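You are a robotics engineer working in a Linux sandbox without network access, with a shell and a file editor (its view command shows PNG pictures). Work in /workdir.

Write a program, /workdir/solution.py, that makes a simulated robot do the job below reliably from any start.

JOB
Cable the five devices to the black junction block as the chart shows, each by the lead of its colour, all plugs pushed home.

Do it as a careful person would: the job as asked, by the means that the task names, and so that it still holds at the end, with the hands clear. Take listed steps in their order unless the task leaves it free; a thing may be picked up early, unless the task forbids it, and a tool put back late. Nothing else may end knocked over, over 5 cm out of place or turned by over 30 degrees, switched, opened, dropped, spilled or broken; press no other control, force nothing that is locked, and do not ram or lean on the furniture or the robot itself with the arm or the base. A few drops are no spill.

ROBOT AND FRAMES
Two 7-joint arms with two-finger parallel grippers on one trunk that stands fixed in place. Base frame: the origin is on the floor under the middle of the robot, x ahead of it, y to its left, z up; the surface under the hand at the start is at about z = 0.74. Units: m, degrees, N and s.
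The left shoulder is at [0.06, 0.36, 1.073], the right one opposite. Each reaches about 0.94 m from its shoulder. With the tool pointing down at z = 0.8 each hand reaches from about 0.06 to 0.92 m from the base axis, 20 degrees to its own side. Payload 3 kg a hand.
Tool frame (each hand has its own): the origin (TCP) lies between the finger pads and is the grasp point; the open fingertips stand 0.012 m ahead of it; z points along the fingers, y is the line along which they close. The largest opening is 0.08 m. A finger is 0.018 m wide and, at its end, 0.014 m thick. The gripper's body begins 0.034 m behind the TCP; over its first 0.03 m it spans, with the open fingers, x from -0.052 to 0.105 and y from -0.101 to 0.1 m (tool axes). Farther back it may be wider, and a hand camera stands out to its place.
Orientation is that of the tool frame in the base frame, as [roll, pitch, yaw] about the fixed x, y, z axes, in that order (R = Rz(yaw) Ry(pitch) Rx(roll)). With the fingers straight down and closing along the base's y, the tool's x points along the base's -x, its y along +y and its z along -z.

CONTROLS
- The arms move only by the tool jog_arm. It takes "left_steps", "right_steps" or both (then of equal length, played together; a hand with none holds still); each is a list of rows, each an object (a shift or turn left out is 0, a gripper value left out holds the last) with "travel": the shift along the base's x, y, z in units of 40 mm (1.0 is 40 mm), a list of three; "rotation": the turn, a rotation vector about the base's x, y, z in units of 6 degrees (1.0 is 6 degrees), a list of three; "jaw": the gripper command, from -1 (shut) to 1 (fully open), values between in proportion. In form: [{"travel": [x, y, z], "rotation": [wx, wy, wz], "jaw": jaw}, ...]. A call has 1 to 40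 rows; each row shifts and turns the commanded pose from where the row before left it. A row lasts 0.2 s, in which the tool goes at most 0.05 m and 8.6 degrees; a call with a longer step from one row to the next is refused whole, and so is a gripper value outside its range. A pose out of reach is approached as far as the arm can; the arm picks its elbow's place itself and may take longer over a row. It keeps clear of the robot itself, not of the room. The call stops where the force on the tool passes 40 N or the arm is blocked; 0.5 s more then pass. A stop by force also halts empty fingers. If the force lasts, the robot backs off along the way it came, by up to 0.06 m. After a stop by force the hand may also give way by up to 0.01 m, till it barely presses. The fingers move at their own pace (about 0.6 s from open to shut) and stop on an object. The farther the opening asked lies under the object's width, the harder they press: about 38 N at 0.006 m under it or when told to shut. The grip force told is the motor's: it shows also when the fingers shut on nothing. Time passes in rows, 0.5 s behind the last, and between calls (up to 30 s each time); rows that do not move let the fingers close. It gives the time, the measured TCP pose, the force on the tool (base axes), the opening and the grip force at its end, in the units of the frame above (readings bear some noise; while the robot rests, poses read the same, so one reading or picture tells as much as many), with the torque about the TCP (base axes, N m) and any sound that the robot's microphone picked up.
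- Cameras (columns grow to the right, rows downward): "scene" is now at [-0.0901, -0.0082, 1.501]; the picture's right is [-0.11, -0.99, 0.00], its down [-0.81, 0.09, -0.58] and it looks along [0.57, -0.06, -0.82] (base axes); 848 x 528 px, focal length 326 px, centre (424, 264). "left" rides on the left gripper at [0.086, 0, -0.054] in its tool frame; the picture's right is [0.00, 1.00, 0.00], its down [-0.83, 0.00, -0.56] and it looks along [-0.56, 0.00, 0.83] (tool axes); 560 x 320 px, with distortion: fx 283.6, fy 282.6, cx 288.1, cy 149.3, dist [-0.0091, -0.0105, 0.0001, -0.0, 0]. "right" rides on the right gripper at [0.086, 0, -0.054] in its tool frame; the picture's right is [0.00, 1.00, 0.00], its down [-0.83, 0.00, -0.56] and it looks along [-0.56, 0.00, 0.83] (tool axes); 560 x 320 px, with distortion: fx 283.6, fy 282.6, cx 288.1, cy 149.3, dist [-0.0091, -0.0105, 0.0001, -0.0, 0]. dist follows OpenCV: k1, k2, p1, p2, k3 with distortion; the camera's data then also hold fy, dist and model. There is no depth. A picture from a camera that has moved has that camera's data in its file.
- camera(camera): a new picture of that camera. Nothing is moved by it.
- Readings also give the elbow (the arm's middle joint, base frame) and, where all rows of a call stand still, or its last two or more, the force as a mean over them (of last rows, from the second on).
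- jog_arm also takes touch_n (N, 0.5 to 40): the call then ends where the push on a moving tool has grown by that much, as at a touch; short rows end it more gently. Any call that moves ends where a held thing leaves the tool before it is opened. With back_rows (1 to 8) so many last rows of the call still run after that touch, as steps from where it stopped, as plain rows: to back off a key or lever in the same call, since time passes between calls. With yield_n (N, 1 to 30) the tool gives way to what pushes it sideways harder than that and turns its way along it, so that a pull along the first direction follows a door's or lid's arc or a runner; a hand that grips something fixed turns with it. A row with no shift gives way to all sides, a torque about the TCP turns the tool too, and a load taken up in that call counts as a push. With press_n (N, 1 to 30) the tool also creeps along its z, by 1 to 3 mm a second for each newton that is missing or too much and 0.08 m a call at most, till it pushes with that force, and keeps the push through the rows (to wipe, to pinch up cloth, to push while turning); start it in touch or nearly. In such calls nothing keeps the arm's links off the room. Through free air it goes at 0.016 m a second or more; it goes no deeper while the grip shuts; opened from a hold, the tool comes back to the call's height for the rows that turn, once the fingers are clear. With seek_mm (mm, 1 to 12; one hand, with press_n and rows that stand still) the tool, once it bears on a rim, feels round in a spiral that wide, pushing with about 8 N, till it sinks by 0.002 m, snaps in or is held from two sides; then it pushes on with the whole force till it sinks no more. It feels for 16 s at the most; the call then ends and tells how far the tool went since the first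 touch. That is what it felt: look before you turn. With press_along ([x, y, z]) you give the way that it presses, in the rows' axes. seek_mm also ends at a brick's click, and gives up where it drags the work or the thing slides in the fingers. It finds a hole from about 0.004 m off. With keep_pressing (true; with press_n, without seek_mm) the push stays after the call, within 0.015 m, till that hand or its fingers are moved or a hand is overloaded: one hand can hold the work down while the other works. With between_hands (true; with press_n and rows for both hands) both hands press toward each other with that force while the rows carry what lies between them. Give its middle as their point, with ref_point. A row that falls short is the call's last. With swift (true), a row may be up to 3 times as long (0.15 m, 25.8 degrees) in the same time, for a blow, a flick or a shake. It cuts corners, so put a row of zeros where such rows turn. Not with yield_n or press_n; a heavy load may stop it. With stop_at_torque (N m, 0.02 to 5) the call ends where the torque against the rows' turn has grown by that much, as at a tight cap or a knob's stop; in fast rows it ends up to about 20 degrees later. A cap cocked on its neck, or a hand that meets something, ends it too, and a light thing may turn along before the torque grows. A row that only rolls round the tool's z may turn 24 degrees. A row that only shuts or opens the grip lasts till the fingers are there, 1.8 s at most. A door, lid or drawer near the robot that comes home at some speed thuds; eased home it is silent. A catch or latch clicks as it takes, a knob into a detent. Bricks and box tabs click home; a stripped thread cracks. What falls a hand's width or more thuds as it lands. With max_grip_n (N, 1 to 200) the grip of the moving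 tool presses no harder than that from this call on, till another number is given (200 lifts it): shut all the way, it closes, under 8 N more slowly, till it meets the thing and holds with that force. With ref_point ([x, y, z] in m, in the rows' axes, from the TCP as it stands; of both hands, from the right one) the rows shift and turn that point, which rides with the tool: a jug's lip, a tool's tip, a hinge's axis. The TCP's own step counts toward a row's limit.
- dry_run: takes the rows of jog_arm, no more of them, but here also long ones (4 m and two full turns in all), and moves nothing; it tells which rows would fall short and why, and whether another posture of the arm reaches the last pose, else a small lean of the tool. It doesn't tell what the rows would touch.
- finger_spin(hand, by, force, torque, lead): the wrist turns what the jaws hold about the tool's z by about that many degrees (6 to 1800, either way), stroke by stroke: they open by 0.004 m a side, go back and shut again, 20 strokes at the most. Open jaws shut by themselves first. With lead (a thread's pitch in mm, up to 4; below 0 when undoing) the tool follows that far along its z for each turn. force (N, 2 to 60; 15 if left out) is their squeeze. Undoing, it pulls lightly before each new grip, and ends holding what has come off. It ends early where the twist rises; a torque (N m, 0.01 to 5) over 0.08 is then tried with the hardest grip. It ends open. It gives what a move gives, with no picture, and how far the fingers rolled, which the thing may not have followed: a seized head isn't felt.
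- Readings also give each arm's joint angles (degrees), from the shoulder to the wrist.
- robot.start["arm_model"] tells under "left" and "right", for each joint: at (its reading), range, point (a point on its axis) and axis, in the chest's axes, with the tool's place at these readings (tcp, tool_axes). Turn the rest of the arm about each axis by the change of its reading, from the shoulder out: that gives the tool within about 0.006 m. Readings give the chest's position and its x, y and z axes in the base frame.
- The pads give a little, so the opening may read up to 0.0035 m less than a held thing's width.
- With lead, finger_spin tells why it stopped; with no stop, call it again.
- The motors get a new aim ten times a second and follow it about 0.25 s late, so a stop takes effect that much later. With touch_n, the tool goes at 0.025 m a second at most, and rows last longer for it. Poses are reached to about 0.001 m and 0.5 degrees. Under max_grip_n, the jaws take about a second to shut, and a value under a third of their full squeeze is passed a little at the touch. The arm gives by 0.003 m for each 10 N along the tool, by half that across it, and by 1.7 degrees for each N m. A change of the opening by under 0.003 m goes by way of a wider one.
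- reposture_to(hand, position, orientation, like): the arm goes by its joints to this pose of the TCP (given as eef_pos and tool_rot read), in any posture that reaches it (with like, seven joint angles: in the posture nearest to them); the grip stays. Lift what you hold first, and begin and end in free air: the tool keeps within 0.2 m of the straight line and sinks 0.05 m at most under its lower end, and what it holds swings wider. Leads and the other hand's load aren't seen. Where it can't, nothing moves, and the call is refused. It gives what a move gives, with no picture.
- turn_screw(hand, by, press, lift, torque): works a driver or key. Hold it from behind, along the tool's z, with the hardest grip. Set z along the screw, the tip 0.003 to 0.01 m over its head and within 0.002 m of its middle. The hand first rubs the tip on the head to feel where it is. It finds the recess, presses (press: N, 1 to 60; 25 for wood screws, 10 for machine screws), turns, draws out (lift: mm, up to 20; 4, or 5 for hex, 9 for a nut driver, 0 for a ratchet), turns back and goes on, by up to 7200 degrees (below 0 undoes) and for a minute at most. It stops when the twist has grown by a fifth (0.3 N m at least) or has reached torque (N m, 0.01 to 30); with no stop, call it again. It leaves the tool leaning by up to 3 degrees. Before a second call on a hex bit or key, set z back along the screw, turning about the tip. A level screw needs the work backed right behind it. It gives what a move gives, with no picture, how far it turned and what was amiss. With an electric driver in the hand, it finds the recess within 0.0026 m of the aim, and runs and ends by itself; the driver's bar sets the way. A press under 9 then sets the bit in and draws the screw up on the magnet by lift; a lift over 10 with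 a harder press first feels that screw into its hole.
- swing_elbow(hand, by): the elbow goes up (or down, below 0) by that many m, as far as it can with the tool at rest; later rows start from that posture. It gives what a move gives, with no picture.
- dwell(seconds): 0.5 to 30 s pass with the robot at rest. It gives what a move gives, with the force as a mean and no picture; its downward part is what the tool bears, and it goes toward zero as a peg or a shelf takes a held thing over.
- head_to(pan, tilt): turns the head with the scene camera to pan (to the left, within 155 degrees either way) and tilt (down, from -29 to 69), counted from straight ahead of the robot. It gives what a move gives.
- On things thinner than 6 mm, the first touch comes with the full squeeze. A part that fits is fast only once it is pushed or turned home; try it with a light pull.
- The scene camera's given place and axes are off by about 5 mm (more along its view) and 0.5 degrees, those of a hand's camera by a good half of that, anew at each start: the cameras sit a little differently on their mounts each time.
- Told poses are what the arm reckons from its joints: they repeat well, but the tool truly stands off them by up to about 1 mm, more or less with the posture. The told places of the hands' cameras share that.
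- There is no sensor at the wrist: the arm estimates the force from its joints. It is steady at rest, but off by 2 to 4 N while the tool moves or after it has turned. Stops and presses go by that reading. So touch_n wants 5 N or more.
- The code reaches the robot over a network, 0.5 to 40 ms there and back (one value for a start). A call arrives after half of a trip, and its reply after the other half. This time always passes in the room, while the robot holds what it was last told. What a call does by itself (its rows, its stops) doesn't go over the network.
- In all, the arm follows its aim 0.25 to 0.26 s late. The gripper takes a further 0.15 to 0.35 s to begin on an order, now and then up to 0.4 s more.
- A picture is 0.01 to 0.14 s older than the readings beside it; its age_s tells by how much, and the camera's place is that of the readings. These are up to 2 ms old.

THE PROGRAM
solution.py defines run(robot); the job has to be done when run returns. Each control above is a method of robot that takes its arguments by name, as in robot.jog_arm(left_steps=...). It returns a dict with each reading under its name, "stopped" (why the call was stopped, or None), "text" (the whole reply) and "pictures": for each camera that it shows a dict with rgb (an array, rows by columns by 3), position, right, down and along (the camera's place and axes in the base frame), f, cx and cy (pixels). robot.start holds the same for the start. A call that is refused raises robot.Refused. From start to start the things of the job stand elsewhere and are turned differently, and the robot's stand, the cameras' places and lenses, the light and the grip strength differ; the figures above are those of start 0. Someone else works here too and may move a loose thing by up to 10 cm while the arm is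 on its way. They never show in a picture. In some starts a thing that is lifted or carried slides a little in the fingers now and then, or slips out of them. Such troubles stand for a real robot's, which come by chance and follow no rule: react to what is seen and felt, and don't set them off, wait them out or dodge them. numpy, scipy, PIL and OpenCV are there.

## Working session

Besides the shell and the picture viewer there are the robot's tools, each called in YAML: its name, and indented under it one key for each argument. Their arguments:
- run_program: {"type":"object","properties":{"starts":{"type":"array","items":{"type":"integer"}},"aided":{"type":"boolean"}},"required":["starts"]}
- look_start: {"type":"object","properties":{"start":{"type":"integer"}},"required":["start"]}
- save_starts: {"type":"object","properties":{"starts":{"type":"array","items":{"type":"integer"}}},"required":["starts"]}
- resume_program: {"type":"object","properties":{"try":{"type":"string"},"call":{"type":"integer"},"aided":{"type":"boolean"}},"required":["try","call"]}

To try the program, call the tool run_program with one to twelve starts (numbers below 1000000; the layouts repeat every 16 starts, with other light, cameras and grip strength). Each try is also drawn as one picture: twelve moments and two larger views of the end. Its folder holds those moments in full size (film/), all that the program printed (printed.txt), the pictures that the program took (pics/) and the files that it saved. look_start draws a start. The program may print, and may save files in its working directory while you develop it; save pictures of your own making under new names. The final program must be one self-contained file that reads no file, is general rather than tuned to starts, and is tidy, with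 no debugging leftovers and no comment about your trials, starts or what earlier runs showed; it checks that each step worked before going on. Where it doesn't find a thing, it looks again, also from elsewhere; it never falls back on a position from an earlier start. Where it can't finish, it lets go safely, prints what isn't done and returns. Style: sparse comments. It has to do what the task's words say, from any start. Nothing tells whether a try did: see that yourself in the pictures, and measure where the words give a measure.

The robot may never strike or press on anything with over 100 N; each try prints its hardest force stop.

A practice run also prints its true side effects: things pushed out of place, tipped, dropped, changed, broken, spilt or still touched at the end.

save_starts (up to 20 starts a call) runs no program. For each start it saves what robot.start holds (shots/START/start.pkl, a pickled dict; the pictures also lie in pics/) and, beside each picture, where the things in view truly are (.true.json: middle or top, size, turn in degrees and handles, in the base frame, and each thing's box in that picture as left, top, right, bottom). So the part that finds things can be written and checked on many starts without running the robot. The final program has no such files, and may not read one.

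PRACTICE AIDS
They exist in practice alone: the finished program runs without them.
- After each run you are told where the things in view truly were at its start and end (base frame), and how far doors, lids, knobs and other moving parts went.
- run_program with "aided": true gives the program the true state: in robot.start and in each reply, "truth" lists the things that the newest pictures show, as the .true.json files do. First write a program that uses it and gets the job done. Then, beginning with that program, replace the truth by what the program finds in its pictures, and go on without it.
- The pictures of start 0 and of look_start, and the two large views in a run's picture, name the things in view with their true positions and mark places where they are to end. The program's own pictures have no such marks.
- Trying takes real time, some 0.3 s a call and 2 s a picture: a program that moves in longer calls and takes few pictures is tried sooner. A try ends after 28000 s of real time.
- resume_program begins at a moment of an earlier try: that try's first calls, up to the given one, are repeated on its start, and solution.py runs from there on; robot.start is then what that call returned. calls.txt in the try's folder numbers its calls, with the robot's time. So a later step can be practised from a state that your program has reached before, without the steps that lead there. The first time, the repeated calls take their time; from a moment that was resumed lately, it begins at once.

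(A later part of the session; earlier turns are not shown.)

```bash
cd /workdir; ls; wc -l src/*.py; cat build.sh; cat src/d_job.py
```

```text
__pycache__
build.sh
chk.py
close.py
dev.py
devtail.py
exp1.py
exp2.py
exp3.py
exp4.py
fitset.py
harness.py
last.py
lg.sh
lib0.py
mont.py
pics
push.py
runs
shots
solution.py
src
start0
stats.py
t_c.py
t_c2.py
t_col.py
t_j.py
t_jb.py
t_p.py
t_pad.py
t_ring.py
t_s.py
t_tri.py
tmp
tools.py
tugs.py
   83 src/a_geom.py
   76 src/b_chart.py
   34 src/b_mount.py
  159 src/b_plugs.py
  114 src/b_row.py
  130 src/b_zgrasp.py
   86 src/c_arms.py
  550 src/d_job.py
 1232 total
#!/bin/bash
cd /workdir
cat src/*.py > solution.py
if [ "$1" != final ]; then cat devtail.py >> solution.py; fi
python -m py_compile solution.py && wc -l solution.py


EASY_JOINTS = (0.0, -20.0, 0.0, 140.0, 0.0, 70.0, 0.0)
OPEN = 0.08
LANE = (0.05, 0.58)


class Pick:
    """A plug to take with one hand: to push it into its socket or, if the grasp doesn't allow that, to lay it on a spot."""

    def __init__(self, hand, plug, socket, grasp, spot=None, lift=0.022):
        self.hand, self.plug, self.socket, self.grasp, self.spot, self.lift = hand, plug, socket, grasp, spot, lift


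def cramped(hand, grasp):
    """Whether the hand would lean inward close to its own shoulder, which winds its wrist up."""
    return SIDE[hand] * grasp.yaw < -45 and np.hypot(grasp.pos[0] - 0.06, grasp.pos[1] - 0.36 * SIDE[hand]) < 0.41


class Job:
    def __init__(self, robot):
        self.arms = Arms(robot)
        self.mount = {hand: np.zeros(3) for hand in HANDS}
        self.row, self.sockets, self.ends = None, [], {}
        self.benches, self.loose = {}, []
        self.scan_shift = 0.0
        self.setbacks = collections.Counter()

    def look(self, hand):
        return correct(self.arms.look(hand), self.mount[hand])

    def clear(self, pos, rot, opening):
        return not collides(pos, rot, opening, self.row, self.sockets)

    def near_hand(self, pos):
        return "left" if self.row.side(pos) > 0 else "right"

    def mate(self, socket):
        return next(s for s in self.ends[socket.colour] if s is not socket)

    @staticmethod
    def parked(hand):
        return np.array([0.42, 0.6 * SIDE[hand], 1.08]), tool_rot(0, 0), OPEN

    def raised(self, hand, height=0.1):
        pos, rot = self.arms.aim[hand]
        back = np.clip(0.06 - self.row.depth(pos), 0, 0.2 * height)
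        return pos + max(TABLE + height - pos[2], 0) * UP - back * self.row.ahead, rot

    def withdraw(self, variant=0):
        """Both hands up to where they overlook the bench, in an easy posture."""
        depth, side, z = ((0.19, 0.3, 1.055), (0.16, 0.2, 1.02), (0.21, 0.42, 1.08))[variant % 3]
        poses = {hand: (self.row.at(depth, side * SIDE[hand], z), tool_rot(0, -15), OPEN) for hand in HANDS}
        self.arms.move({hand: [self.raised(hand), poses[hand]] for hand in HANDS})
        for hand in HANDS:
            if not self.arms.is_at(hand, poses[hand], 0.02) or np.abs(self.arms.joints(hand) - EASY_JOINTS).max() > 50:
                if self.arms.pose(hand)[0][2] < 1.0:
                    self.arms.move({hand: [self.raised(hand, 0.28)]})
                self.arms.reposture(hand, poses[hand], EASY_JOINTS)
        if min(map(self.arms.width, HANDS)) < OPEN - 0.003:
            self.arms.move({hand: [OPEN] for hand in HANDS})

    def scan_row(self):
        views = {hand: [] for hand in HANDS}
        for sides in ((0.32, 0.0), (0.16, -0.16), (0.0, -0.32)):
            self.arms.move({hand: [(self.rough_row.at(0.065, side + self.scan_shift, TABLE + 0.13), tool_rot(self.rough_row.yaw, 13), OPEN)]
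                            for hand, side in zip(HANDS, sides)})
            for hand in HANDS:
                views[hand].append(self.arms.look(hand))
        return views

    def measure_sockets(self):
        views = self.scan_row()
        for hand in HANDS:
            self.mount[hand] = mount_error(views[hand] + [View(self.arms.robot.start["pictures"][hand])])
            for view in views[hand]:
                correct(view, self.mount[hand])
        rows = fit_row(views, self.row)
        sockets = find_sockets(views, rows) if rows else []
        if sorted(s.on_block for s in sockets) != [False] * 5 + [True] * 5:
            return False
        self.row, self.sockets = rows["left"], sockets
        return True

    def learn_chart(self, scene):
        height, width = scene.rgb.shape[:2]
        upper = scene.rgb[:height // 2 + 20, width // 5:-width // 5]
        self.ends = read_chart(cv2.resize(upper, None, fx=1.5, fy=1.5, interpolation=cv2.INTER_CUBIC), self.sockets)
        for hand, depth, side in (("left", 0.13, 0.03), ("right", 0.13, -0.1), ("left", 0.08, 0.15)):
            if not self.ends:
                self.withdraw()
                self.arms.move(self.alone({hand: [(self.row.at(depth, side, 1.17), tool_rot(0, 32))]}))
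                self.ends = read_chart(cv2.rotate(self.look(hand).rgb, cv2.ROTATE_180), self.sockets)
        for colour, pair in (self.ends or {}).items():
            for socket in pair:
                socket.colour = colour
        return bool(self.ends)

    def learn_layout(self):
        for pan, tilt, self.scan_shift in ((0, 48, 0.0), (10, 44, 0.025), (-10, 52, -0.025)):
            self.arms.move(self.alone({}))
            self.arms.note(self.arms.call("head_to", pan=pan, tilt=tilt))
            scene = self.arms.look("scene")
            self.row = self.rough_row = find_block(scene)
            if self.row:
                if self.measure_sockets() and self.learn_chart(scene):
                    return True
                self.withdraw()
        return False

    def is_loose(self, plug):
        return not any(s.home and s.colour == plug.colour and self.row.depth(plug.pos) < 0.025
                       and abs(self.row.side(plug.pos) - s.side) < 0.04 and abs(plug.way @ self.row.left) < 0.6 for s in self.sockets)

    def survey(self, variant):
        """Finds the loose plugs. Returns the colours of which it sees more than there should be."""
        self.withdraw(variant)
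        self.benches = {hand: Bench(self.look(hand), self.row, (0, 0.31), sides) for hand, sides in zip(HANDS, ((-0.09, 0.63), (-0.68, 0.09)))}
        found = [p for p in distinct([p for bench in self.benches.values() for p in bench.plugs()]) if self.is_loose(p)]
        self.loose, surplus = [], []
        for colour, pair in self.ends.items():
            same = [p for p in found if p.colour == colour and p.score > 0.55]
            wanted = sum(not s.home for s in pair)
            self.loose += same[:wanted]
            if any(p.score > 0.68 for p in same[wanted:]):
                surplus.append(colour)
        return surplus

    def twin(self, plug):
        return next((p for p in self.loose if p.colour == plug.colour and p is not plug), None)

    def socket_for(self, plug):
        free = sorted((s for s in self.ends[plug.colour] if not s.home), key=lambda s: s.side)
        leftward = plug.pos - self.twin(plug).pos if self.twin(plug) else plug.way
        return free[-1] if leftward @ self.row.left > 0 else free[0]

    def bench_of(self, plug):
        return self.benches[self.near_hand(plug.pos)]

    def failures(self, socket):
        return sum(self.setbacks[socket, kind] for kind in Grasp.WIDTHS)

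    def is_stuck(self, plug):
        """Whether it lies along the devices, too close to them to be taken."""
        return (self.row.depth(plug.pos) < 0.06 and abs(plug.way @ self.row.ahead) < 0.6
                and (self.failures(self.socket_for(plug)) > 1.6 or not self.options(plug, self.socket_for(plug), self.bench_of(plug), self.loose)))

    def lane(self, pair, depths, start, end):
        """The one of these depths that suits a lead best from side `start` to `end`, and how much room it leaves."""
        bench = self.benches["left" if end > 0 else "right"]
        lanes = grid(self.row.at(0, 0, TABLE + RADIUS), -self.row.ahead, self.row.left, depths, np.linspace(start, end, 100))
        room = bench.read(bench.room(pair), lanes).min(1)
        best = np.argmin(np.abs(depths - depths[0]) + 4 * np.maximum(0.045 - room, 0) + 10 * np.maximum(0.022 - room, 0))
        return depths[best], room[best]

    def freeing_spot(self, plug):
        """Where to draw a plug so that the lead's other end comes away from the devices, if it has to."""
        twin = self.twin(plug)
        if not twin or self.setbacks[plug.colour, "drawn"] > 2 or not self.is_stuck(twin):
            return None
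        way = np.sign((plug.pos - twin.pos) @ self.row.left)
        side = np.clip(self.row.side(plug.pos) + 0.12 * way, -LANE[1], LANE[1])
        depth = self.lane((plug, twin), np.append(0.18, np.arange(0.13, 0.24, 0.005)), side - 0.03 * way, side + 0.03 * way)[0]
        return Plug(plug.colour, self.row.at(depth, side, TABLE + RADIUS), self.row.yaw + 90 * way)

    def choose_lead(self):
        """Picks for both hands that carry a lead to a lane of its own on its device's side; upper leads go first.

        Leads that are plugged in from where they lie would hook together and end up taut.
        """
        pairs = {p.colour: (p, self.twin(p)) for p in self.loose if self.twin(p) and self.row.side(p.pos) > self.row.side(self.twin(p).pos)}
        covers = {p: self.bench_of(p).cover(p, 0.6) for p in self.loose}
        choices = []
        for colour, pair in pairs.items():
            way = np.sign(self.ends[colour][0].side)
            sides = sorted(way * np.array(LANE), reverse=True)
            in_place = all(abs(self.row.side(p.pos) - side) < 0.06 and 0.11 < self.row.depth(p.pos) < 0.285 for p, side in zip(pair, sides))
            on_top = any(upper == colour and way * self.row.side(p.pos) > 0 for p, upper in covers.items())
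            if self.setbacks[colour, "lane"] < 3 and (on_top or not in_place):
                depth, room = self.lane(pair, np.append(0.245, np.arange(0.125, 0.272, 0.005)), way * (LANE[0] - 0.03), way * LANE[1])
                spots = [Plug(colour, self.row.at(depth, side, TABLE + RADIUS), self.row.yaw + turn) for side, turn in zip(sides, (90, -90))]
                cost = 3 * len({covers[p] for p in pair} - {None}) + 60 * max(0.022 - room, 0) + 0.5 * self.setbacks[colour, "lane"]
                choices.append((cost - sum(self.row.depth(p.pos) for p in pair), pair, spots))
        for _, pair, spots in sorted(choices, key=lambda c: c[0]):
            if any(self.freeing_spot(plug) for plug in pair):
                return None
            options = [[Pick(hand, plug, self.socket_for(plug), grasp, spot, 0.06)
                        for grasp in self.options(plug, self.socket_for(plug), self.bench_of(plug), self.loose, False)]
                       for hand, plug, spot in zip(HANDS, pair, spots)]
            options = [list(itertools.islice(filter(self.in_reach, own), 3)) for own in options]
            for picks in sorted(itertools.product(*options), key=lambda both: sum(pick.grasp.cost for pick in both)):
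                if self.in_reach(*picks):
                    self.setbacks[pair[0].colour, "lane"] += 0.5
                    return sorted(picks, key=lambda pick: -pick.grasp.cost)
        return None

    def order_cost(self, plug, socket):
        """Each lead gets one end plugged in, the nearest first, and at last the loops are closed."""
        depth, mate, twin = self.row.depth(plug.pos), self.mate(socket), self.twin(plug)
        if depth < 0.055:
            return 4 * depth - 0.6
        low, high = sorted((socket.side, mate.side if mate.home else socket.side))
        if mate.home:
            cost = 4 + max(abs(low), abs(high))
        else:
            block, device = (plug, twin or plug) if socket.on_block else (twin or plug, plug)
            # Folding a long way back pushes the free end ahead, which near the edge could send it over.
            risky = twin is not None and self.row.depth(device.pos) > 0.2 and np.linalg.norm(device.pos - self.ends[plug.colour][1].pos) < 0.415
            cost = 10 * self.row.depth(block.pos) + (0.5 if socket.on_block != risky else 3.5)
        for other in self.loose:
            if other.colour != plug.colour and low - 0.06 < self.row.side(other.pos) < high + 0.06:
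                cost += np.interp(self.row.depth(other.pos), (0.12, 0.2, 0.26) if mate.home else (0.08, 0.13, 0.17), (3, 2, 0))
        return cost

    def options(self, plug, socket, bench, others, final=True):
        """The best grasp of each sort, cheapest first."""
        around = Surroundings(bench, plug, [p for p in others if p is not plug])
        best = {}
        for grasp in sorted((*side_grasps(plug, around), *end_grasps(plug, around), *corner_grasps(plug, around)), key=lambda g: g.cost):
            grasp.cost += 0.8 * self.setbacks[socket, grasp.kind]
            if (final or not grasp.final) and grasp.cost < 7 and self.clear(*grasp.pose(), grasp.opening):
                best.setdefault((grasp.kind, round(grasp.lean / 22), round(wrap(grasp.yaw - plug.yaw) / 100)), grasp)
        return sorted(best.values(), key=lambda g: g.cost)

    def hover(self, plug, grasp):
        poses = [(plug.pos + 0.112 * UP - back * heading(grasp.yaw), tool_rot(grasp.yaw, lean), OPEN)
                 for back, lean in ((0.0, min(grasp.lean, 4)), (0.03, 8), (0.05, 14), (0.07, 20))]
        return next((pose for pose in poses if self.clear(*pose)), poses[-1])

    def seat(self, hand, socket, reach, rise, lean):
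        """The hand's pose when a plug is home whose tip lies `reach` ahead of the TCP and `rise` under it."""
        return socket.place[hand] - (reach - NOSE_IN) * self.row.ahead + rise * UP, tool_rot(self.row.yaw, lean)

    def carry_path(self, pick):
        grasp, offset = pick.grasp, pick.grasp.pos - pick.plug.pos
        pos, rot = self.seat(pick.hand, pick.socket, TIP - offset @ pick.plug.way, offset[2], grasp.lean)
        path = [grasp.pose(0.045)]
        if abs(grasp.yaw) > 120:
            path.append((path[0][0], tool_rot(np.sign(grasp.yaw) * 90, grasp.lean)))
        return path + [(pos - back * self.row.ahead + up * UP, rot) for back, up in ((0.075, 0.032), (0.035, 0.008), (0.019, 0), (0, 0))]

    def free_spot(self, plug, socket):
        """A place nearby where the plug would lie clear of the other leads, and that few of them bar."""
        bench = self.bench_of(plug)
        around = Surroundings(bench, plug, [p for p in self.loose if np.linalg.norm(p.pos - plug.pos) > 0.012])
        taken = (around.height > 0) & (cv2.dilate(bench.shares[plug.colour], disc(5)) < 0.3)
        room = cv2.distanceTransform((~taken & bench.seen).astype(np.uint8), cv2.DIST_L2, 3) / 1000
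        spots = bench.points[::6, ::6]
        shift, depth, side = spots - plug.pos, self.row.depth(spots), self.row.side(spots)
        barred = cv2.blur(taken.astype(np.float32), (7, 7))
        crossed = np.mean([bench.read(barred, plug.pos + part * shift) for part in np.linspace(0.1, 1, 20)], 0)
        base = (4 + 40 * crossed) * np.linalg.norm(shift, axis=2) + 4 * np.maximum(-shift @ plug.way, 0)
< truncated lines 305-336 >
...= self.carry_path(pick) if pick.grasp.final else self.shift_path(pick)
            routes[pick.hand] = [self.hover(pick.plug, pick.grasp), pick.grasp.pose(), *path, (path[-1][0] + 0.035 * UP, path[-1][1])]
        return self.arms.can_follow(self.alone(routes))

    def order(self):
        """Each loose plug's place in the order. Where leads cross, the upper one goes first, or it would be carried along."""
        costs = {plug: self.order_cost(plug, self.socket_for(plug)) for plug in self.loose}
        order = dict(costs)
        for plug in self.loose:
            colour = costs[plug] > 0 and self.bench_of(plug).cover(plug, 0.2)
            for upper in self.loose:
                if upper.colour == colour and np.linalg.norm(upper.pos - plug.pos) < 0.2:
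                    order[upper] = min(order[upper], max(costs[plug] - 0.5, 0))
                    order[plug] += 1
        return order

    def choose_plug(self):
        """The next pick for one hand. One without a grasp stands for a tug at the plug's cable."""
        choices = []
        at_edge = {p.colour for p in self.loose if self.row.depth(p.pos) > 0.22 and not any(s.home for s in self.ends[p.colour])}
        for plug, order in self.order().items():
            socket, spot = self.socket_for(plug), self.freeing_spot(plug)
            # Moves that push a bight outward wait until no lead is left that it could sweep off the bench.
            wait = 10 * bool(at_edge - {plug.colour})
            for grasp, hand in itertools.product(self.options(plug, socket, self.bench_of(plug), self.loose, not spot), HANDS):
                across = max(-SIDE[hand] * ((plug.pos + socket.pos)[1] / 2 if grasp.final else plug.pos[1]), 0)
                sweeps = self.mate(socket).home if grasp.final else plug.way @ self.row.ahead > 0.6
                if across < 0.45:
                    cost = (-4 if spot else order) + wait * sweeps + 0.3 * grasp.cost + 0.4 * max(grasp.cost - 2.2, 0) + 2 * across
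                    cost += 0.5 * cramped(hand, grasp)
                    choices.append((cost, Pick(hand, plug, socket, grasp, spot)))
            cost = max(order, 0) + wait + 2.4 + self.setbacks[socket, "tug"] - 0.25 * min(self.failures(socket), 4)
            choices.append((cost, Pick(None, plug, socket, None)))
        pick = next((pick for _, pick in sorted(choices, key=lambda c: c[0]) if not pick.grasp or self.in_reach(pick)), None)
        if pick and pick.spot:
            self.setbacks[pick.plug.colour, "drawn"] += 0.7
        return pick and [pick]

    def close_look(self, pick, partners):
        """Finds the plug again from just above it, and settles the grasp."""
        plug, planned = pick.plug, pick.grasp
        if not self.arms.is_at(pick.hand, self.hover(plug, planned), 0.02):
            return None
        depth, side = self.row.depth(plug.pos), self.row.side(plug.pos)
        bench = Bench(self.look(pick.hand), self.row, (depth - 0.08, depth + 0.08), (side - 0.08, side + 0.08))
        seen = [p for p in distinct(bench.plugs() + [bench.fit(plug.colour, plug.pos)]) if self.is_loose(p)]
        same = [p for p in seen if p.colour == plug.colour and np.linalg.norm(p.pos - plug.pos) < 0.025 and p.way @ plug.way > 0.9]
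        grasps = self.options(same[0], pick.socket, bench, [p for p in seen if p.score > 0.6], not pick.spot) if same else []
        picks = [Pick(pick.hand, same[0], pick.socket, grasp, pick.spot, pick.lift) for grasp in grasps
                 if abs(wrap(grasp.yaw - planned.yaw)) < 45 and grasp.cost < planned.cost + 2.5]
        return next((pick for pick in picks if self.in_reach(pick, *partners)), None)

    def take(self, hand, grasp):
        """Comes down, shuts the fingers and checks the width. Lets go again if it is wrong."""
        move = self.arms.move
        for _ in range(2):
            if move({hand: [(*grasp.pose(0.06), grasp.opening), grasp.pose(0.02)] if self.arms.width(hand) > grasp.opening + 0.004 else [grasp.pose(0.02)]}):
                break
        else:
            return False
        self.lower(hand, grasp.pose())
        if not self.arms.is_at(hand, grasp.pose(), 0.0065):
            return False
        for _ in range(2):
            grasp.pos = self.arms.pose(hand)[0]
            any(move({hand: [0.0]}, max_grip_n=12 if grasp.kind in ("ends", "corners") else 200) for _ in range(3))
            grasp.width = self.arms.width(hand)
            if grasp.holds(grasp.width):
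                return True
            move({hand: [grasp.opening]})
            if grasp.kind != "ends":
                break
            self.lower(hand, grasp.pose(0.0015 if grasp.width > 0.04 else -0.0025))
        return False

    def lower(self, hand, pose):
        for touch in (6, 9):
            self.arms.move({hand: [pose]}, step=0.008, touch_n=touch)
            if self.arms.is_at(hand, pose, 0.003):
                break

    def put_down(self, grasps, paths):
        """Takes each hand along its path and lets go. True if all was still held when it came down."""
        holding = lambda hand: self.arms.width(hand) > 0.7 * Grasp.WIDTHS[grasps[hand].kind][0]
        for first in (0, -3):
            if not all(map(holding, paths)):
                break
            self.arms.move({hand: path[first:-1] for hand, path in paths.items()}, step=0.03)
            if "left the tool" not in str(self.arms.now["stopped"]):
                break
            self.arms.move({hand: [0.0] * 3 for hand in paths})
        held = [hand for hand in paths if holding(hand)]
        for hand in held:
            pos, rot = self.arms.aim[hand]
            self.lower(hand, (np.append(pos[:2], paths[hand][-1][0][2]), rot))
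        self.arms.move({hand: [grasp.opening] for hand, grasp in grasps.items()})
        return len(held) == len(paths)

    def push_home(self, hand, seat):
        """Pushes the held plug in, feeling for the hole if need be. True once its catch has snapped."""
        pos, rot = seat
        ahead, sounds = self.row.ahead, self.arms.sounds
        snaps = sounds["snap"]
        home = lambda: sounds["snap"] > snaps and (pos - self.arms.pose(hand)[0]) @ ahead < 0.007
        self.arms.move({hand: [(pos + 0.011 * ahead, rot)]}, step=0.003, touch_n=20)
        for spiral in (6, 10):
            if home() or self.arms.width(hand) < 0.009:
                break
            pops = sounds["pop"]
            self.arms.move({hand: [(pos - 0.015 * ahead, rot)]}, step=0.01)
            snaps, sounds["pop"] = sounds["snap"], pops
            self.arms.note(self.arms.call("jog_arm", **{hand + "_steps": [{}] * 5}, press_n=18, seek_mm=spiral, press_along=list(ahead)))
        return home()

    def finish(self, pick, seat):
        """Pushes the plug home and lets go; if that fails, lays it down for another grasp."""
        hand, socket = pick.hand, pick.socket
        socket.home = seat is not None and self.push_home(hand, seat)
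        socket.doubtful = False
        if socket.home:
            self.arms.move({hand: [0.03]})
            # A hand that can't rise straight may jostle the plug.
            socket.doubtful = not self.arms.move({hand: [self.raised(hand, 0.16)]}) and self.setbacks[socket, "retest"] < 2
        elif self.arms.width(hand) > 0.009:
            pos, rot = self.arms.aim[hand]
            depth = self.row.depth(pos)
            out = [(pos - max(back - depth, 0) * self.row.ahead + up * UP, rot) for back, up in ((0.05, 0), (0.11, max(TABLE + 0.08 - pos[2], 0)))]
            self.put_down({hand: pick.grasp}, {hand: out + self.shift_path(pick)[1:]})
        return socket.home

    def grip(self, planned):
        """Gets hold of all the plugs or of none. Returns the picks as they were taken."""
        self.arms.move(self.alone({pick.hand: [self.hover(pick.plug, pick.grasp)] for pick in planned}))
        picks = []
        for plan in planned:
            pick = self.close_look(plan, picks + planned[len(picks) + 1:])
            if not pick or not self.take(pick.hand, pick.grasp):
                grasp = (pick or plan).grasp
                self.setbacks[plan.socket, grasp.kind] += 1
                self.setbacks[plan.socket, "side"] += grasp.final and grasp.width is not None
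                for taken in picks:
                    self.arms.move({taken.hand: [taken.grasp.opening]})
                return []
            picks.append(pick)
        return picks

    def attempt(self, planned):
        if not planned[0].grasp:
            return self.tug(planned[0].socket)
        picks = self.grip(planned)
        if picks and picks[0].grasp.final:
            pick, path = picks[0], self.carry_path(picks[0])
            carried = self.arms.move({pick.hand: path[:-1]}) and pick.grasp.holds(self.arms.width(pick.hand))
            self.setbacks[pick.socket, "final"] += 0.4 * (not self.finish(pick, path[-1] if carried else None))
        elif picks:
            done = self.put_down({pick.hand: pick.grasp for pick in picks}, {pick.hand: self.shift_path(pick) for pick in picks})
            for pick in picks:
                for socket in self.ends[pick.plug.colour] * done:
                    self.forgive(socket)
                self.setbacks[pick.socket, pick.grasp.kind] += 0.3 if done else 0.7

    def forgive(self, socket):
        """Grasps that failed deserve another try once the plug lies elsewhere."""
        for kind in Grasp.WIDTHS:
            self.setbacks[socket, kind] *= 0.6

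    def tug(self, socket):
        """Draws a lead out by its cable when its plug can't be seen or taken."""
        mate = self.mate(socket)
        self.setbacks[socket, "tug"] += 0.7
        plug = next((p for p in self.loose if p.colour == socket.colour and self.socket_for(p) is socket), None)
        spots = [spot for hand, bench in self.benches.items() for spot in bench.cable(socket.colour) if self.near_hand(spot.pos) == hand]
        spots = [s for s in spots if not (mate.home and np.linalg.norm(s.pos - mate.pos) < 0.16)]
        if not spots:
            return
        outward = lambda spot: np.linalg.norm(spot.pos - mate.pos) if mate.home else np.sign(socket.side - mate.side) * self.row.side(spot.pos)
        end = (plug or max(spots, key=outward)).pos
        choices = []
        for spot in sorted(spots, key=lambda s: np.linalg.norm(s.pos - end))[:14]:
            around = Surroundings(self.bench_of(spot), spot, self.loose)
            inward = spot.way * np.sign(spot.way @ (spot.pos - end) + 1e-6)
            shift = 0.04 * inward - np.clip(0.17 - self.row.depth(end), -0.11, 0.08) * self.row.ahead
            shift -= np.clip(self.row.depth(spot.pos + shift) - 0.24, 0, None) * -self.row.ahead
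            tried = self.setbacks[socket, tuple(np.round(spot.pos / 0.03))]
            for grasp, hand in itertools.product(cable_grasps(spot, around), HANDS):
                across = max(-SIDE[hand] * spot.pos[1], 0)
                if self.clear(*grasp.pose(), grasp.opening) and across < 0.4:
                    choices.append((grasp.cost + 8 * np.linalg.norm(spot.pos - end) + 3 * across + tried, hand, spot, grasp, shift))
        for _, hand, spot, grasp, shift in sorted(choices, key=lambda c: c[0])[:60]:
            path = [grasp.pose(0.015)] + [(grasp.pos + shift + up * UP, grasp.rot) for up in (0.015, 0.008, 0.002)]
            if self.clear(*path[-1], grasp.opening) and self.arms.can_follow(self.alone({hand: [grasp.pose(0.1), grasp.pose()] + path})):
                self.setbacks[socket, tuple(np.round(spot.pos / 0.03))] += 1
                self.arms.move(self.alone({hand: [grasp.pose(0.1)]}))
                if self.take(hand, grasp) and self.put_down({hand: grasp}, {hand: path}):
                    self.forgive(socket)
                return

    def retest(self, socket):
        """Takes a plug that may have come loose and pushes it in anew; marks its socket as open if it is gone."""
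        hand = self.near_hand(socket.pos)
        pos, rot = self.seat(hand, socket, TIP + 0.004, 0.006, 20)
        grasp = Grasp("final", pos, self.row.yaw, 20, 0.03, 0)
        self.setbacks[socket, "retest"] += 1
        self.arms.move(self.alone({hand: [(pos + 0.09 * UP - 0.04 * self.row.ahead, rot)]}))
        if self.take(hand, grasp):
            lying = Plug(socket.colour, self.row.at(0.13, socket.side, TABLE + RADIUS), self.row.yaw)
            grasp.pos = lying.pos + 0.008 * UP - 0.004 * self.row.ahead
            self.finish(Pick(hand, lying, socket, grasp), (pos, rot))
        else:
            gone = grasp.width is not None and grasp.width < 0.009
            socket.home, socket.doubtful = not gone, not gone and self.setbacks[socket, "retest"] < 3

    def check_row(self):
        """Casts doubt on every socket that looks empty from close by."""
        views = [correct(view, self.mount[hand]) for hand, own in self.scan_row().items() for view in own]
        for socket in self.sockets:
            socket.doubtful |= socket.home and socket.looks_empty(views)

    def work(self):
        sounds = self.arms.sounds
        stuck = 0
        for _ in range(90):
            surplus = self.survey(stuck)
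            if sounds.pop("pop", 0):
                for socket in self.sockets:
                    socket.doubtful = socket.home
            waiting = [s for s in self.sockets if not s.home]
            if not waiting and not any(s.doubtful for s in self.sockets):
                self.check_row()
                if not any(s.doubtful for s in self.sockets):
                    break
            doubtful = [s for s in self.sockets if s.doubtful and (s.colour in surplus or not waiting)]
            for socket in doubtful:
                self.retest(socket)
                self.withdraw()
            picks = not doubtful and (len(waiting) == len(self.sockets) and self.choose_lead() or self.choose_plug())
            stuck = 0 if picks or doubtful else stuck + 1
            if picks:
                self.attempt(picks)
            elif stuck > 8:
                break
            elif stuck > 1:
                self.tug(waiting[stuck % len(waiting)])
        self.withdraw()

    def let_go(self):
        for hand in HANDS:
            pos, rot = self.arms.aim[hand]
            if 0.001 < self.arms.width(hand) < 0.05:
                self.lower(hand, (np.append(pos[:2], TABLE + 0.025), rot))
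                self.arms.move({hand: [self.arms.width(hand) + 0.016, (pos + 0.1 * UP, rot)]})


def run(robot):
    job = Job(robot)
    try:
        if job.learn_layout():
            job.work()
    except robot.Refused as refusal:
        print("A move was refused:", refusal)
        job.let_go()
    if not job.ends:
        print("Not done: the sockets or the chart could not be made out, so no lead is plugged in.")
    for colour, pair in (job.ends or {}).items():
        for socket in pair:
            if not socket.home or socket.doubtful:
                print(f"Not done: the {colour} lead's {'block' if socket.on_block else 'device'} end.")
```

```bash
cd /workdir; cat src/c_arms.py; cat src/b_plugs.py
```

```text
class Arms:
    """Moves the hands along paths and keeps the latest readings.

    A path lists poses (position, rotation, and optionally an opening to take on the way) and bare openings.
    """

    def __init__(self, robot):
        self.robot = robot
        self.now = robot.start
        self.aim = {hand: self.pose(hand) for hand in HANDS}
        self.sounds = collections.Counter()

    def call(self, name, **arguments):
        reply = getattr(self.robot, name)(**arguments)
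        self.sounds.update(sound for sound in ("snap", "pop") if sound in str(reply.get("heard")))
        return reply

    def pose(self, hand):
        rot = Rotation.from_euler("xyz", self.now[hand + "_tool_rot"], degrees=True)
        return np.array(self.now[hand + "_eef_pos"], float), rot.as_matrix()

    def width(self, hand):
        return self.now[hand + "_width"]

    def joints(self, hand):
        return np.array(self.now[hand + "_joint angles"])

    def calls(self, paths, step):
        """The rows of the paths, in which the hands pass their waypoints together."""
        rows, at = {hand: [] for hand in paths}, dict(self.aim)
        for items in itertools.zip_longest(*paths.values()):
            poses = {hand: item if isinstance(item, tuple) else at[hand][:2] for hand, item in zip(paths, items)}
            shifts = {hand: pose[0] - at[hand][0] for hand, pose in poses.items()}
            spins = {hand: Rotation.from_matrix(pose[1] @ at[hand][1].T).as_rotvec(degrees=True) for hand, pose in poses.items()}
            n = int(max(max(np.linalg.norm(shifts[hand]) / step, np.linalg.norm(spins[hand]) / (175 * max(step, 0.02))) for hand in paths)) + 1
            for hand, item in zip(paths, items):
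                row = {"travel": list(shifts[hand] / n / 0.04), "rotation": list(spins[hand] / n / 6)} if isinstance(item, tuple) else {}
                row.update({"jaw": opening / 0.04 - 1 for opening in ([item] if np.isscalar(item) else poses[hand][2:])})
                rows[hand] += [row] * n
            at.update(poses)
        return [{hand + "_steps": own[first:first + 40] for hand, own in rows.items()} for first in range(0, max(map(len, rows.values())), 40)]

    def note(self, reply, goals=None):
        self.now = reply
        for hand in HANDS:
            pos, rot = self.pose(hand)
            goal = (goals or {}).get(hand, self.aim[hand])
            if reply["stopped"] or not self.is_at(hand, goal):
                self.aim[hand] = pos, rot
            else:
                self.aim[hand] = (pos + goal[0]) / 2, Rotation.from_matrix([rot, goal[1]]).mean().as_matrix()
        return reply

    def move(self, paths, step=0.048, **options):
        """Plays the paths together. True if every hand has arrived."""
        for steps in self.calls(paths, step):
            reply = self.call("jog_arm", **steps, **options)
            if reply["stopped"]:
                break
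        goals = {hand: item for hand, path in paths.items() for item in path if not np.isscalar(item)}
        self.note(reply, goals)
        return not reply["stopped"] and all(self.is_at(hand, goal) for hand, goal in goals.items())

    def can_follow(self, paths):
        try:
            return "fall short" not in self.call("dry_run", **self.calls(paths, 0.5)[0])["text"]
        except self.robot.Refused:
            return False

    def reposture(self, hand, pose, like):
        angles = Rotation.from_matrix(pose[1]).as_euler("xyz", degrees=True)
        try:
            self.note(self.call("reposture_to", hand=hand, position=list(pose[0]), orientation=list(angles), like=list(like)))
        except self.robot.Refused:
            return False
        self.aim[hand] = self.pose(hand)
        return self.is_at(hand, pose)

    def is_at(self, hand, goal, within=0.004):
        pos, rot = self.pose(hand)
        return np.linalg.norm(pos - goal[0]) < within and Rotation.from_matrix(rot @ goal[1].T).magnitude() < 12 * within

    def look(self, camera):
        return View(self.call("camera", camera=camera)["pictures"][camera])


TINTS = {"orange": (24, 0.76), "yellow": (46, 0.78), "green": (136, 0.56), "purple": (276, 0.5)}
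COLOURS = (*TINTS, "black")
RADIUS = 0.0075
BENCH_DEPTH = 0.305
EDGE = 0.25


def colour_shares(relative):
    """How much each pixel, given relative to a neutral ground, is of each lead's colour."""
    hue, saturation, value = cv2.split(cv2.cvtColor(relative.astype(np.float32), cv2.COLOR_RGB2HSV))
    lit = np.clip((value - 0.35) / 0.2, 0, 1)
    off = {name: np.abs(wrap(hue - tint[0])) for name, tint in TINTS.items()}
    nearest = np.minimum(np.min(list(off.values()), 0), 35)
    shares = {name: lit * (off[name] == nearest) * np.clip(2.5 * saturation / tint[1] - 1, 0, 1) for name, tint in TINTS.items()}
    shares["black"] = np.clip((0.85 - value) / 0.3, 0, 1) * (1 - lit * np.clip(saturation / 0.2 - 1, 0, 1))
    return shares


class Plug:
    """A loose plug: the middle of its coloured body, and the way its tip points."""

    def __init__(self, colour, pos, yaw, score=1.0):
        self.colour, self.pos, self.yaw, self.score = colour, pos, yaw, score
        self.way, self.left = heading(yaw), heading(yaw + 90)


def on_skin(along, across):
    """Points in mm along and across a plug, with how far its skin bulges toward the viewer there."""
    radius = np.select([along < -22, along < -13, along < 24], [2.5, 4.0, 7.5], 4.8)
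    return np.column_stack([along, across, np.sqrt(np.maximum(radius ** 2 - across ** 2, 0))]) / 1000


def plug_pattern():
    """Sample points on and around a plug, and their weights on its own colour and on black."""
    along, across = (a.ravel() for a in np.mgrid[-26.25:42:1.5, -11.25:12:1.5])
    wide = np.abs(across)

    def part(start, end, inner, outer):
        inside = (along > start) & (along < end) & (wide >= inner) & (wide < outer)
        return inside / inside.sum()

    own = (part(-13, 13, 0, 7.5) - 0.5 * part(-13, 13, 7.5, 12) - 0.5 * part(13, 22, 0, 4.5)
           + 0.4 * part(-27, -13, 0, 3) - 0.35 * part(-27, -13, 4.5, 9))
    black = 0.6 * part(24, 34, 0, 4.5) - 0.25 * part(26, 34, 6, 10.5) - 0.2 * part(35, 42, 0, 4.5)
    used = (own != 0) | (black != 0)
    return on_skin(along[used], across[used]), own[used] / 2, black[used] / 2


def plug_edges():
    """Pairs of points astride the edges of a black plug: those on the dark side, and those on the light side."""
    lengthwise = [(a, s * r, 0, s) for s in (1, -1) for r, span in ((7.5, range(-11, 12, 2)), (4.8, (28, 30, 32)), (2.7, (-28, -25))) for a in span]
    crosswise = [(a, c, way, 0) for a, way, span in ((13, 1, range(-5, 6)), (24, -1, range(-3, 4)), (34, 1, (-2, 0, 2)), (-13, -1, (-6, 6))) for c in span]
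    edges = np.array(lengthwise + crosswise, float)
    steps = np.pad(edges[:, 2:], ((0, 0), (0, 1))) * 0.0014
    return on_skin(*edges[:, :2].T) - steps, on_skin(*edges[:, :2].T) + steps


class Bench:
    """The bench seen from above in one picture, a pixel to the millimetre."""

    def __init__(self, view, row, depths, sides):
        self.view, self.row = view, row
        self.origin = row.at(depths[0], sides[0], TABLE + RADIUS)
        self.points = grid(self.origin, -row.ahead, row.left, *(np.arange(0, b - a, 0.001) for a, b in (depths, sides)))
        self.rgb, seen = view.sample(self.points)
        depth = row.depth(self.points)
        self.seen = seen & (depth > 0.003) & (depth < BENCH_DEPTH)
        usual = np.median(self.rgb[self.seen], 0) if self.seen.any() else np.full(3, 128)
        ground = cv2.medianBlur(np.where(self.seen[..., None], self.rgb, usual).astype(np.uint8), 51)
        self.shares = {name: (share * self.seen).astype(np.float32) for name, share in colour_shares(self.rgb / (ground + 1.0)).items()}
        self.light = np.log(self.rgb.mean(2) + 10)

    def pixel(self, points):
        offset = (points - self.origin) * 1000
        return np.stack([offset @ self.row.left, -offset @ self.row.ahead], -1).astype(np.float32)

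    def read(self, image, points):
        uv = self.pixel(points)
        return cv2.remap(image, uv.reshape(-1, uv.shape[-2], 2), None, cv2.INTER_LINEAR).reshape(uv.shape[:-1])

    def likeness(self, colour, places, yaws):
        """How much the picture looks like a plug, for each place and heading."""
        sight = unit(places.mean(0) - self.view.pos)
        ways = np.array([heading(yaw) for yaw in yaws])
        across = np.cross(ways, sight) / np.linalg.norm(np.cross(ways, sight), axis=1, keepdims=True)
        frames = np.stack([ways, across, np.cross(ways, across)], 1)
        frames -= frames[..., 2:] * sight / sight[2]
        read = lambda image, shape: self.read(image, places[:, None, None] + shape @ frames)
        shape, own, black = plug_pattern()
        score = read(self.shares[colour], shape) @ own + read(self.shares["black"], shape) @ black
        if colour != "black":
            return score
        # Its gloss and its shadow blur the black plug's patch, but not its edges.
        dark, light = (read(self.light, side) for side in plug_edges())
        return 0.4 * score + 0.6 * np.clip((light - dark) / EDGE, -1, 1).mean(-1)

    def fit(self, colour, pos):
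        yaw = 0.0
        for turns, shifts in ((np.arange(0, 360, 10), np.arange(-10, 11, 2)), (np.arange(-9, 10, 3), np.arange(-3, 4, 1)),
                              (np.arange(-2, 3, 1), np.arange(-1, 1.1, 0.5))):
            places = pos + np.array([(x, y, 0) for x in shifts for y in shifts]) / 1000
            score = self.likeness(colour, places, yaw + turns)
            i, j = np.unravel_index(score.argmax(), score.shape)
            pos, yaw = places[i], yaw + turns[j]
        return Plug(colour, pos, wrap(yaw), score.max())

    def plugs(self, colours=COLOURS):
        found = []
        for colour in colours:
            solid = cv2.filter2D(cv2.morphologyEx(self.shares[colour], cv2.MORPH_CLOSE, disc(5)), -1, disc(13) / disc(13).sum())
            solid = cv2.GaussianBlur(solid, (0, 0), 3)
            peaks = np.argwhere((solid == cv2.dilate(solid, disc(15))) & (solid > 0.5))
            found += [self.fit(colour, self.points[i, j]) for i, j in sorted(peaks, key=lambda p: -solid[tuple(p)])[:5]]
        return distinct(found)

    def core(self, colour):
        return (self.shares[colour] > (0.9 if colour == "black" else 0.6)).astype(np.uint8)

    def cover(self, plug, within):
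        """The colour of a lead that lies across this plug's cable, if any does within that distance."""
        labels = cv2.connectedComponents(self.core(plug.colour))[1]
        distance = np.linalg.norm(self.points - plug.pos, axis=2)
        piece = np.isin(labels, labels[distance < 0.012]) & (labels > 0)
        if not piece.any() or distance[piece].max() > within or (piece & ~ndimage.binary_erosion(self.seen, iterations=3)).any():
            return None
        end = np.linalg.norm(self.points - self.points[piece][distance[piece].argmax()], axis=2) < 0.008
        amounts = {colour: cv2.erode(self.core(colour), disc(3))[end].sum() for colour in COLOURS if colour != plug.colour}
        return max(amounts, key=amounts.get) if max(amounts.values()) > 8 else None

    def room(self, own):
        """How far each place is from all leads but the one with these plugs."""
        taken = np.any([cv2.erode(self.core(colour), disc(3)) for colour in COLOURS if colour != own[0].colour], 0)
        for plug in own:
            taken &= np.linalg.norm(self.points - plug.pos - 0.024 * plug.way, axis=2) > 0.016
        return np.minimum(cv2.distanceTransform((~taken).astype(np.uint8), cv2.DIST_L2, 3) / 1000, 0.1)

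    def cable(self, colour):
        """Points along a lead's cable, as plugs that point along it."""
        mask = (self.shares[colour] > 0.6).astype(np.uint8)
        thick = cv2.distanceTransform(mask, cv2.DIST_L2, 3)
        down, right = np.gradient(cv2.GaussianBlur(mask.astype(np.float32), (0, 0), 1.5))
        normal = np.arctan2(*(cv2.GaussianBlur(part, (0, 0), 5) for part in (2 * down * right, right ** 2 - down ** 2))) / 2
        kept = []
        for i, j in np.argwhere((thick > 1.5) & (thick < 4.5) & (thick == cv2.dilate(thick, disc(7)))):
            sight = self.points[i, j] - self.view.pos
            pos = self.view.pos + sight * (TABLE + 0.0025 - self.view.pos[2]) / sight[2]
            if all(np.linalg.norm(pos - k.pos) > 0.015 for k in kept):
                kept.append(Plug(colour, pos, wrap(self.row.yaw + np.degrees(normal[i, j]))))
        return kept


def distinct(plugs):
    kept = []
    for plug in sorted(plugs, key=lambda p: -p.score):
        if plug.score > 0.45 and all(np.linalg.norm(plug.pos - k.pos) > (0.05 if k.colour == plug.colour else 0.012) for k in kept):
            kept.append(plug)
    return kept
```

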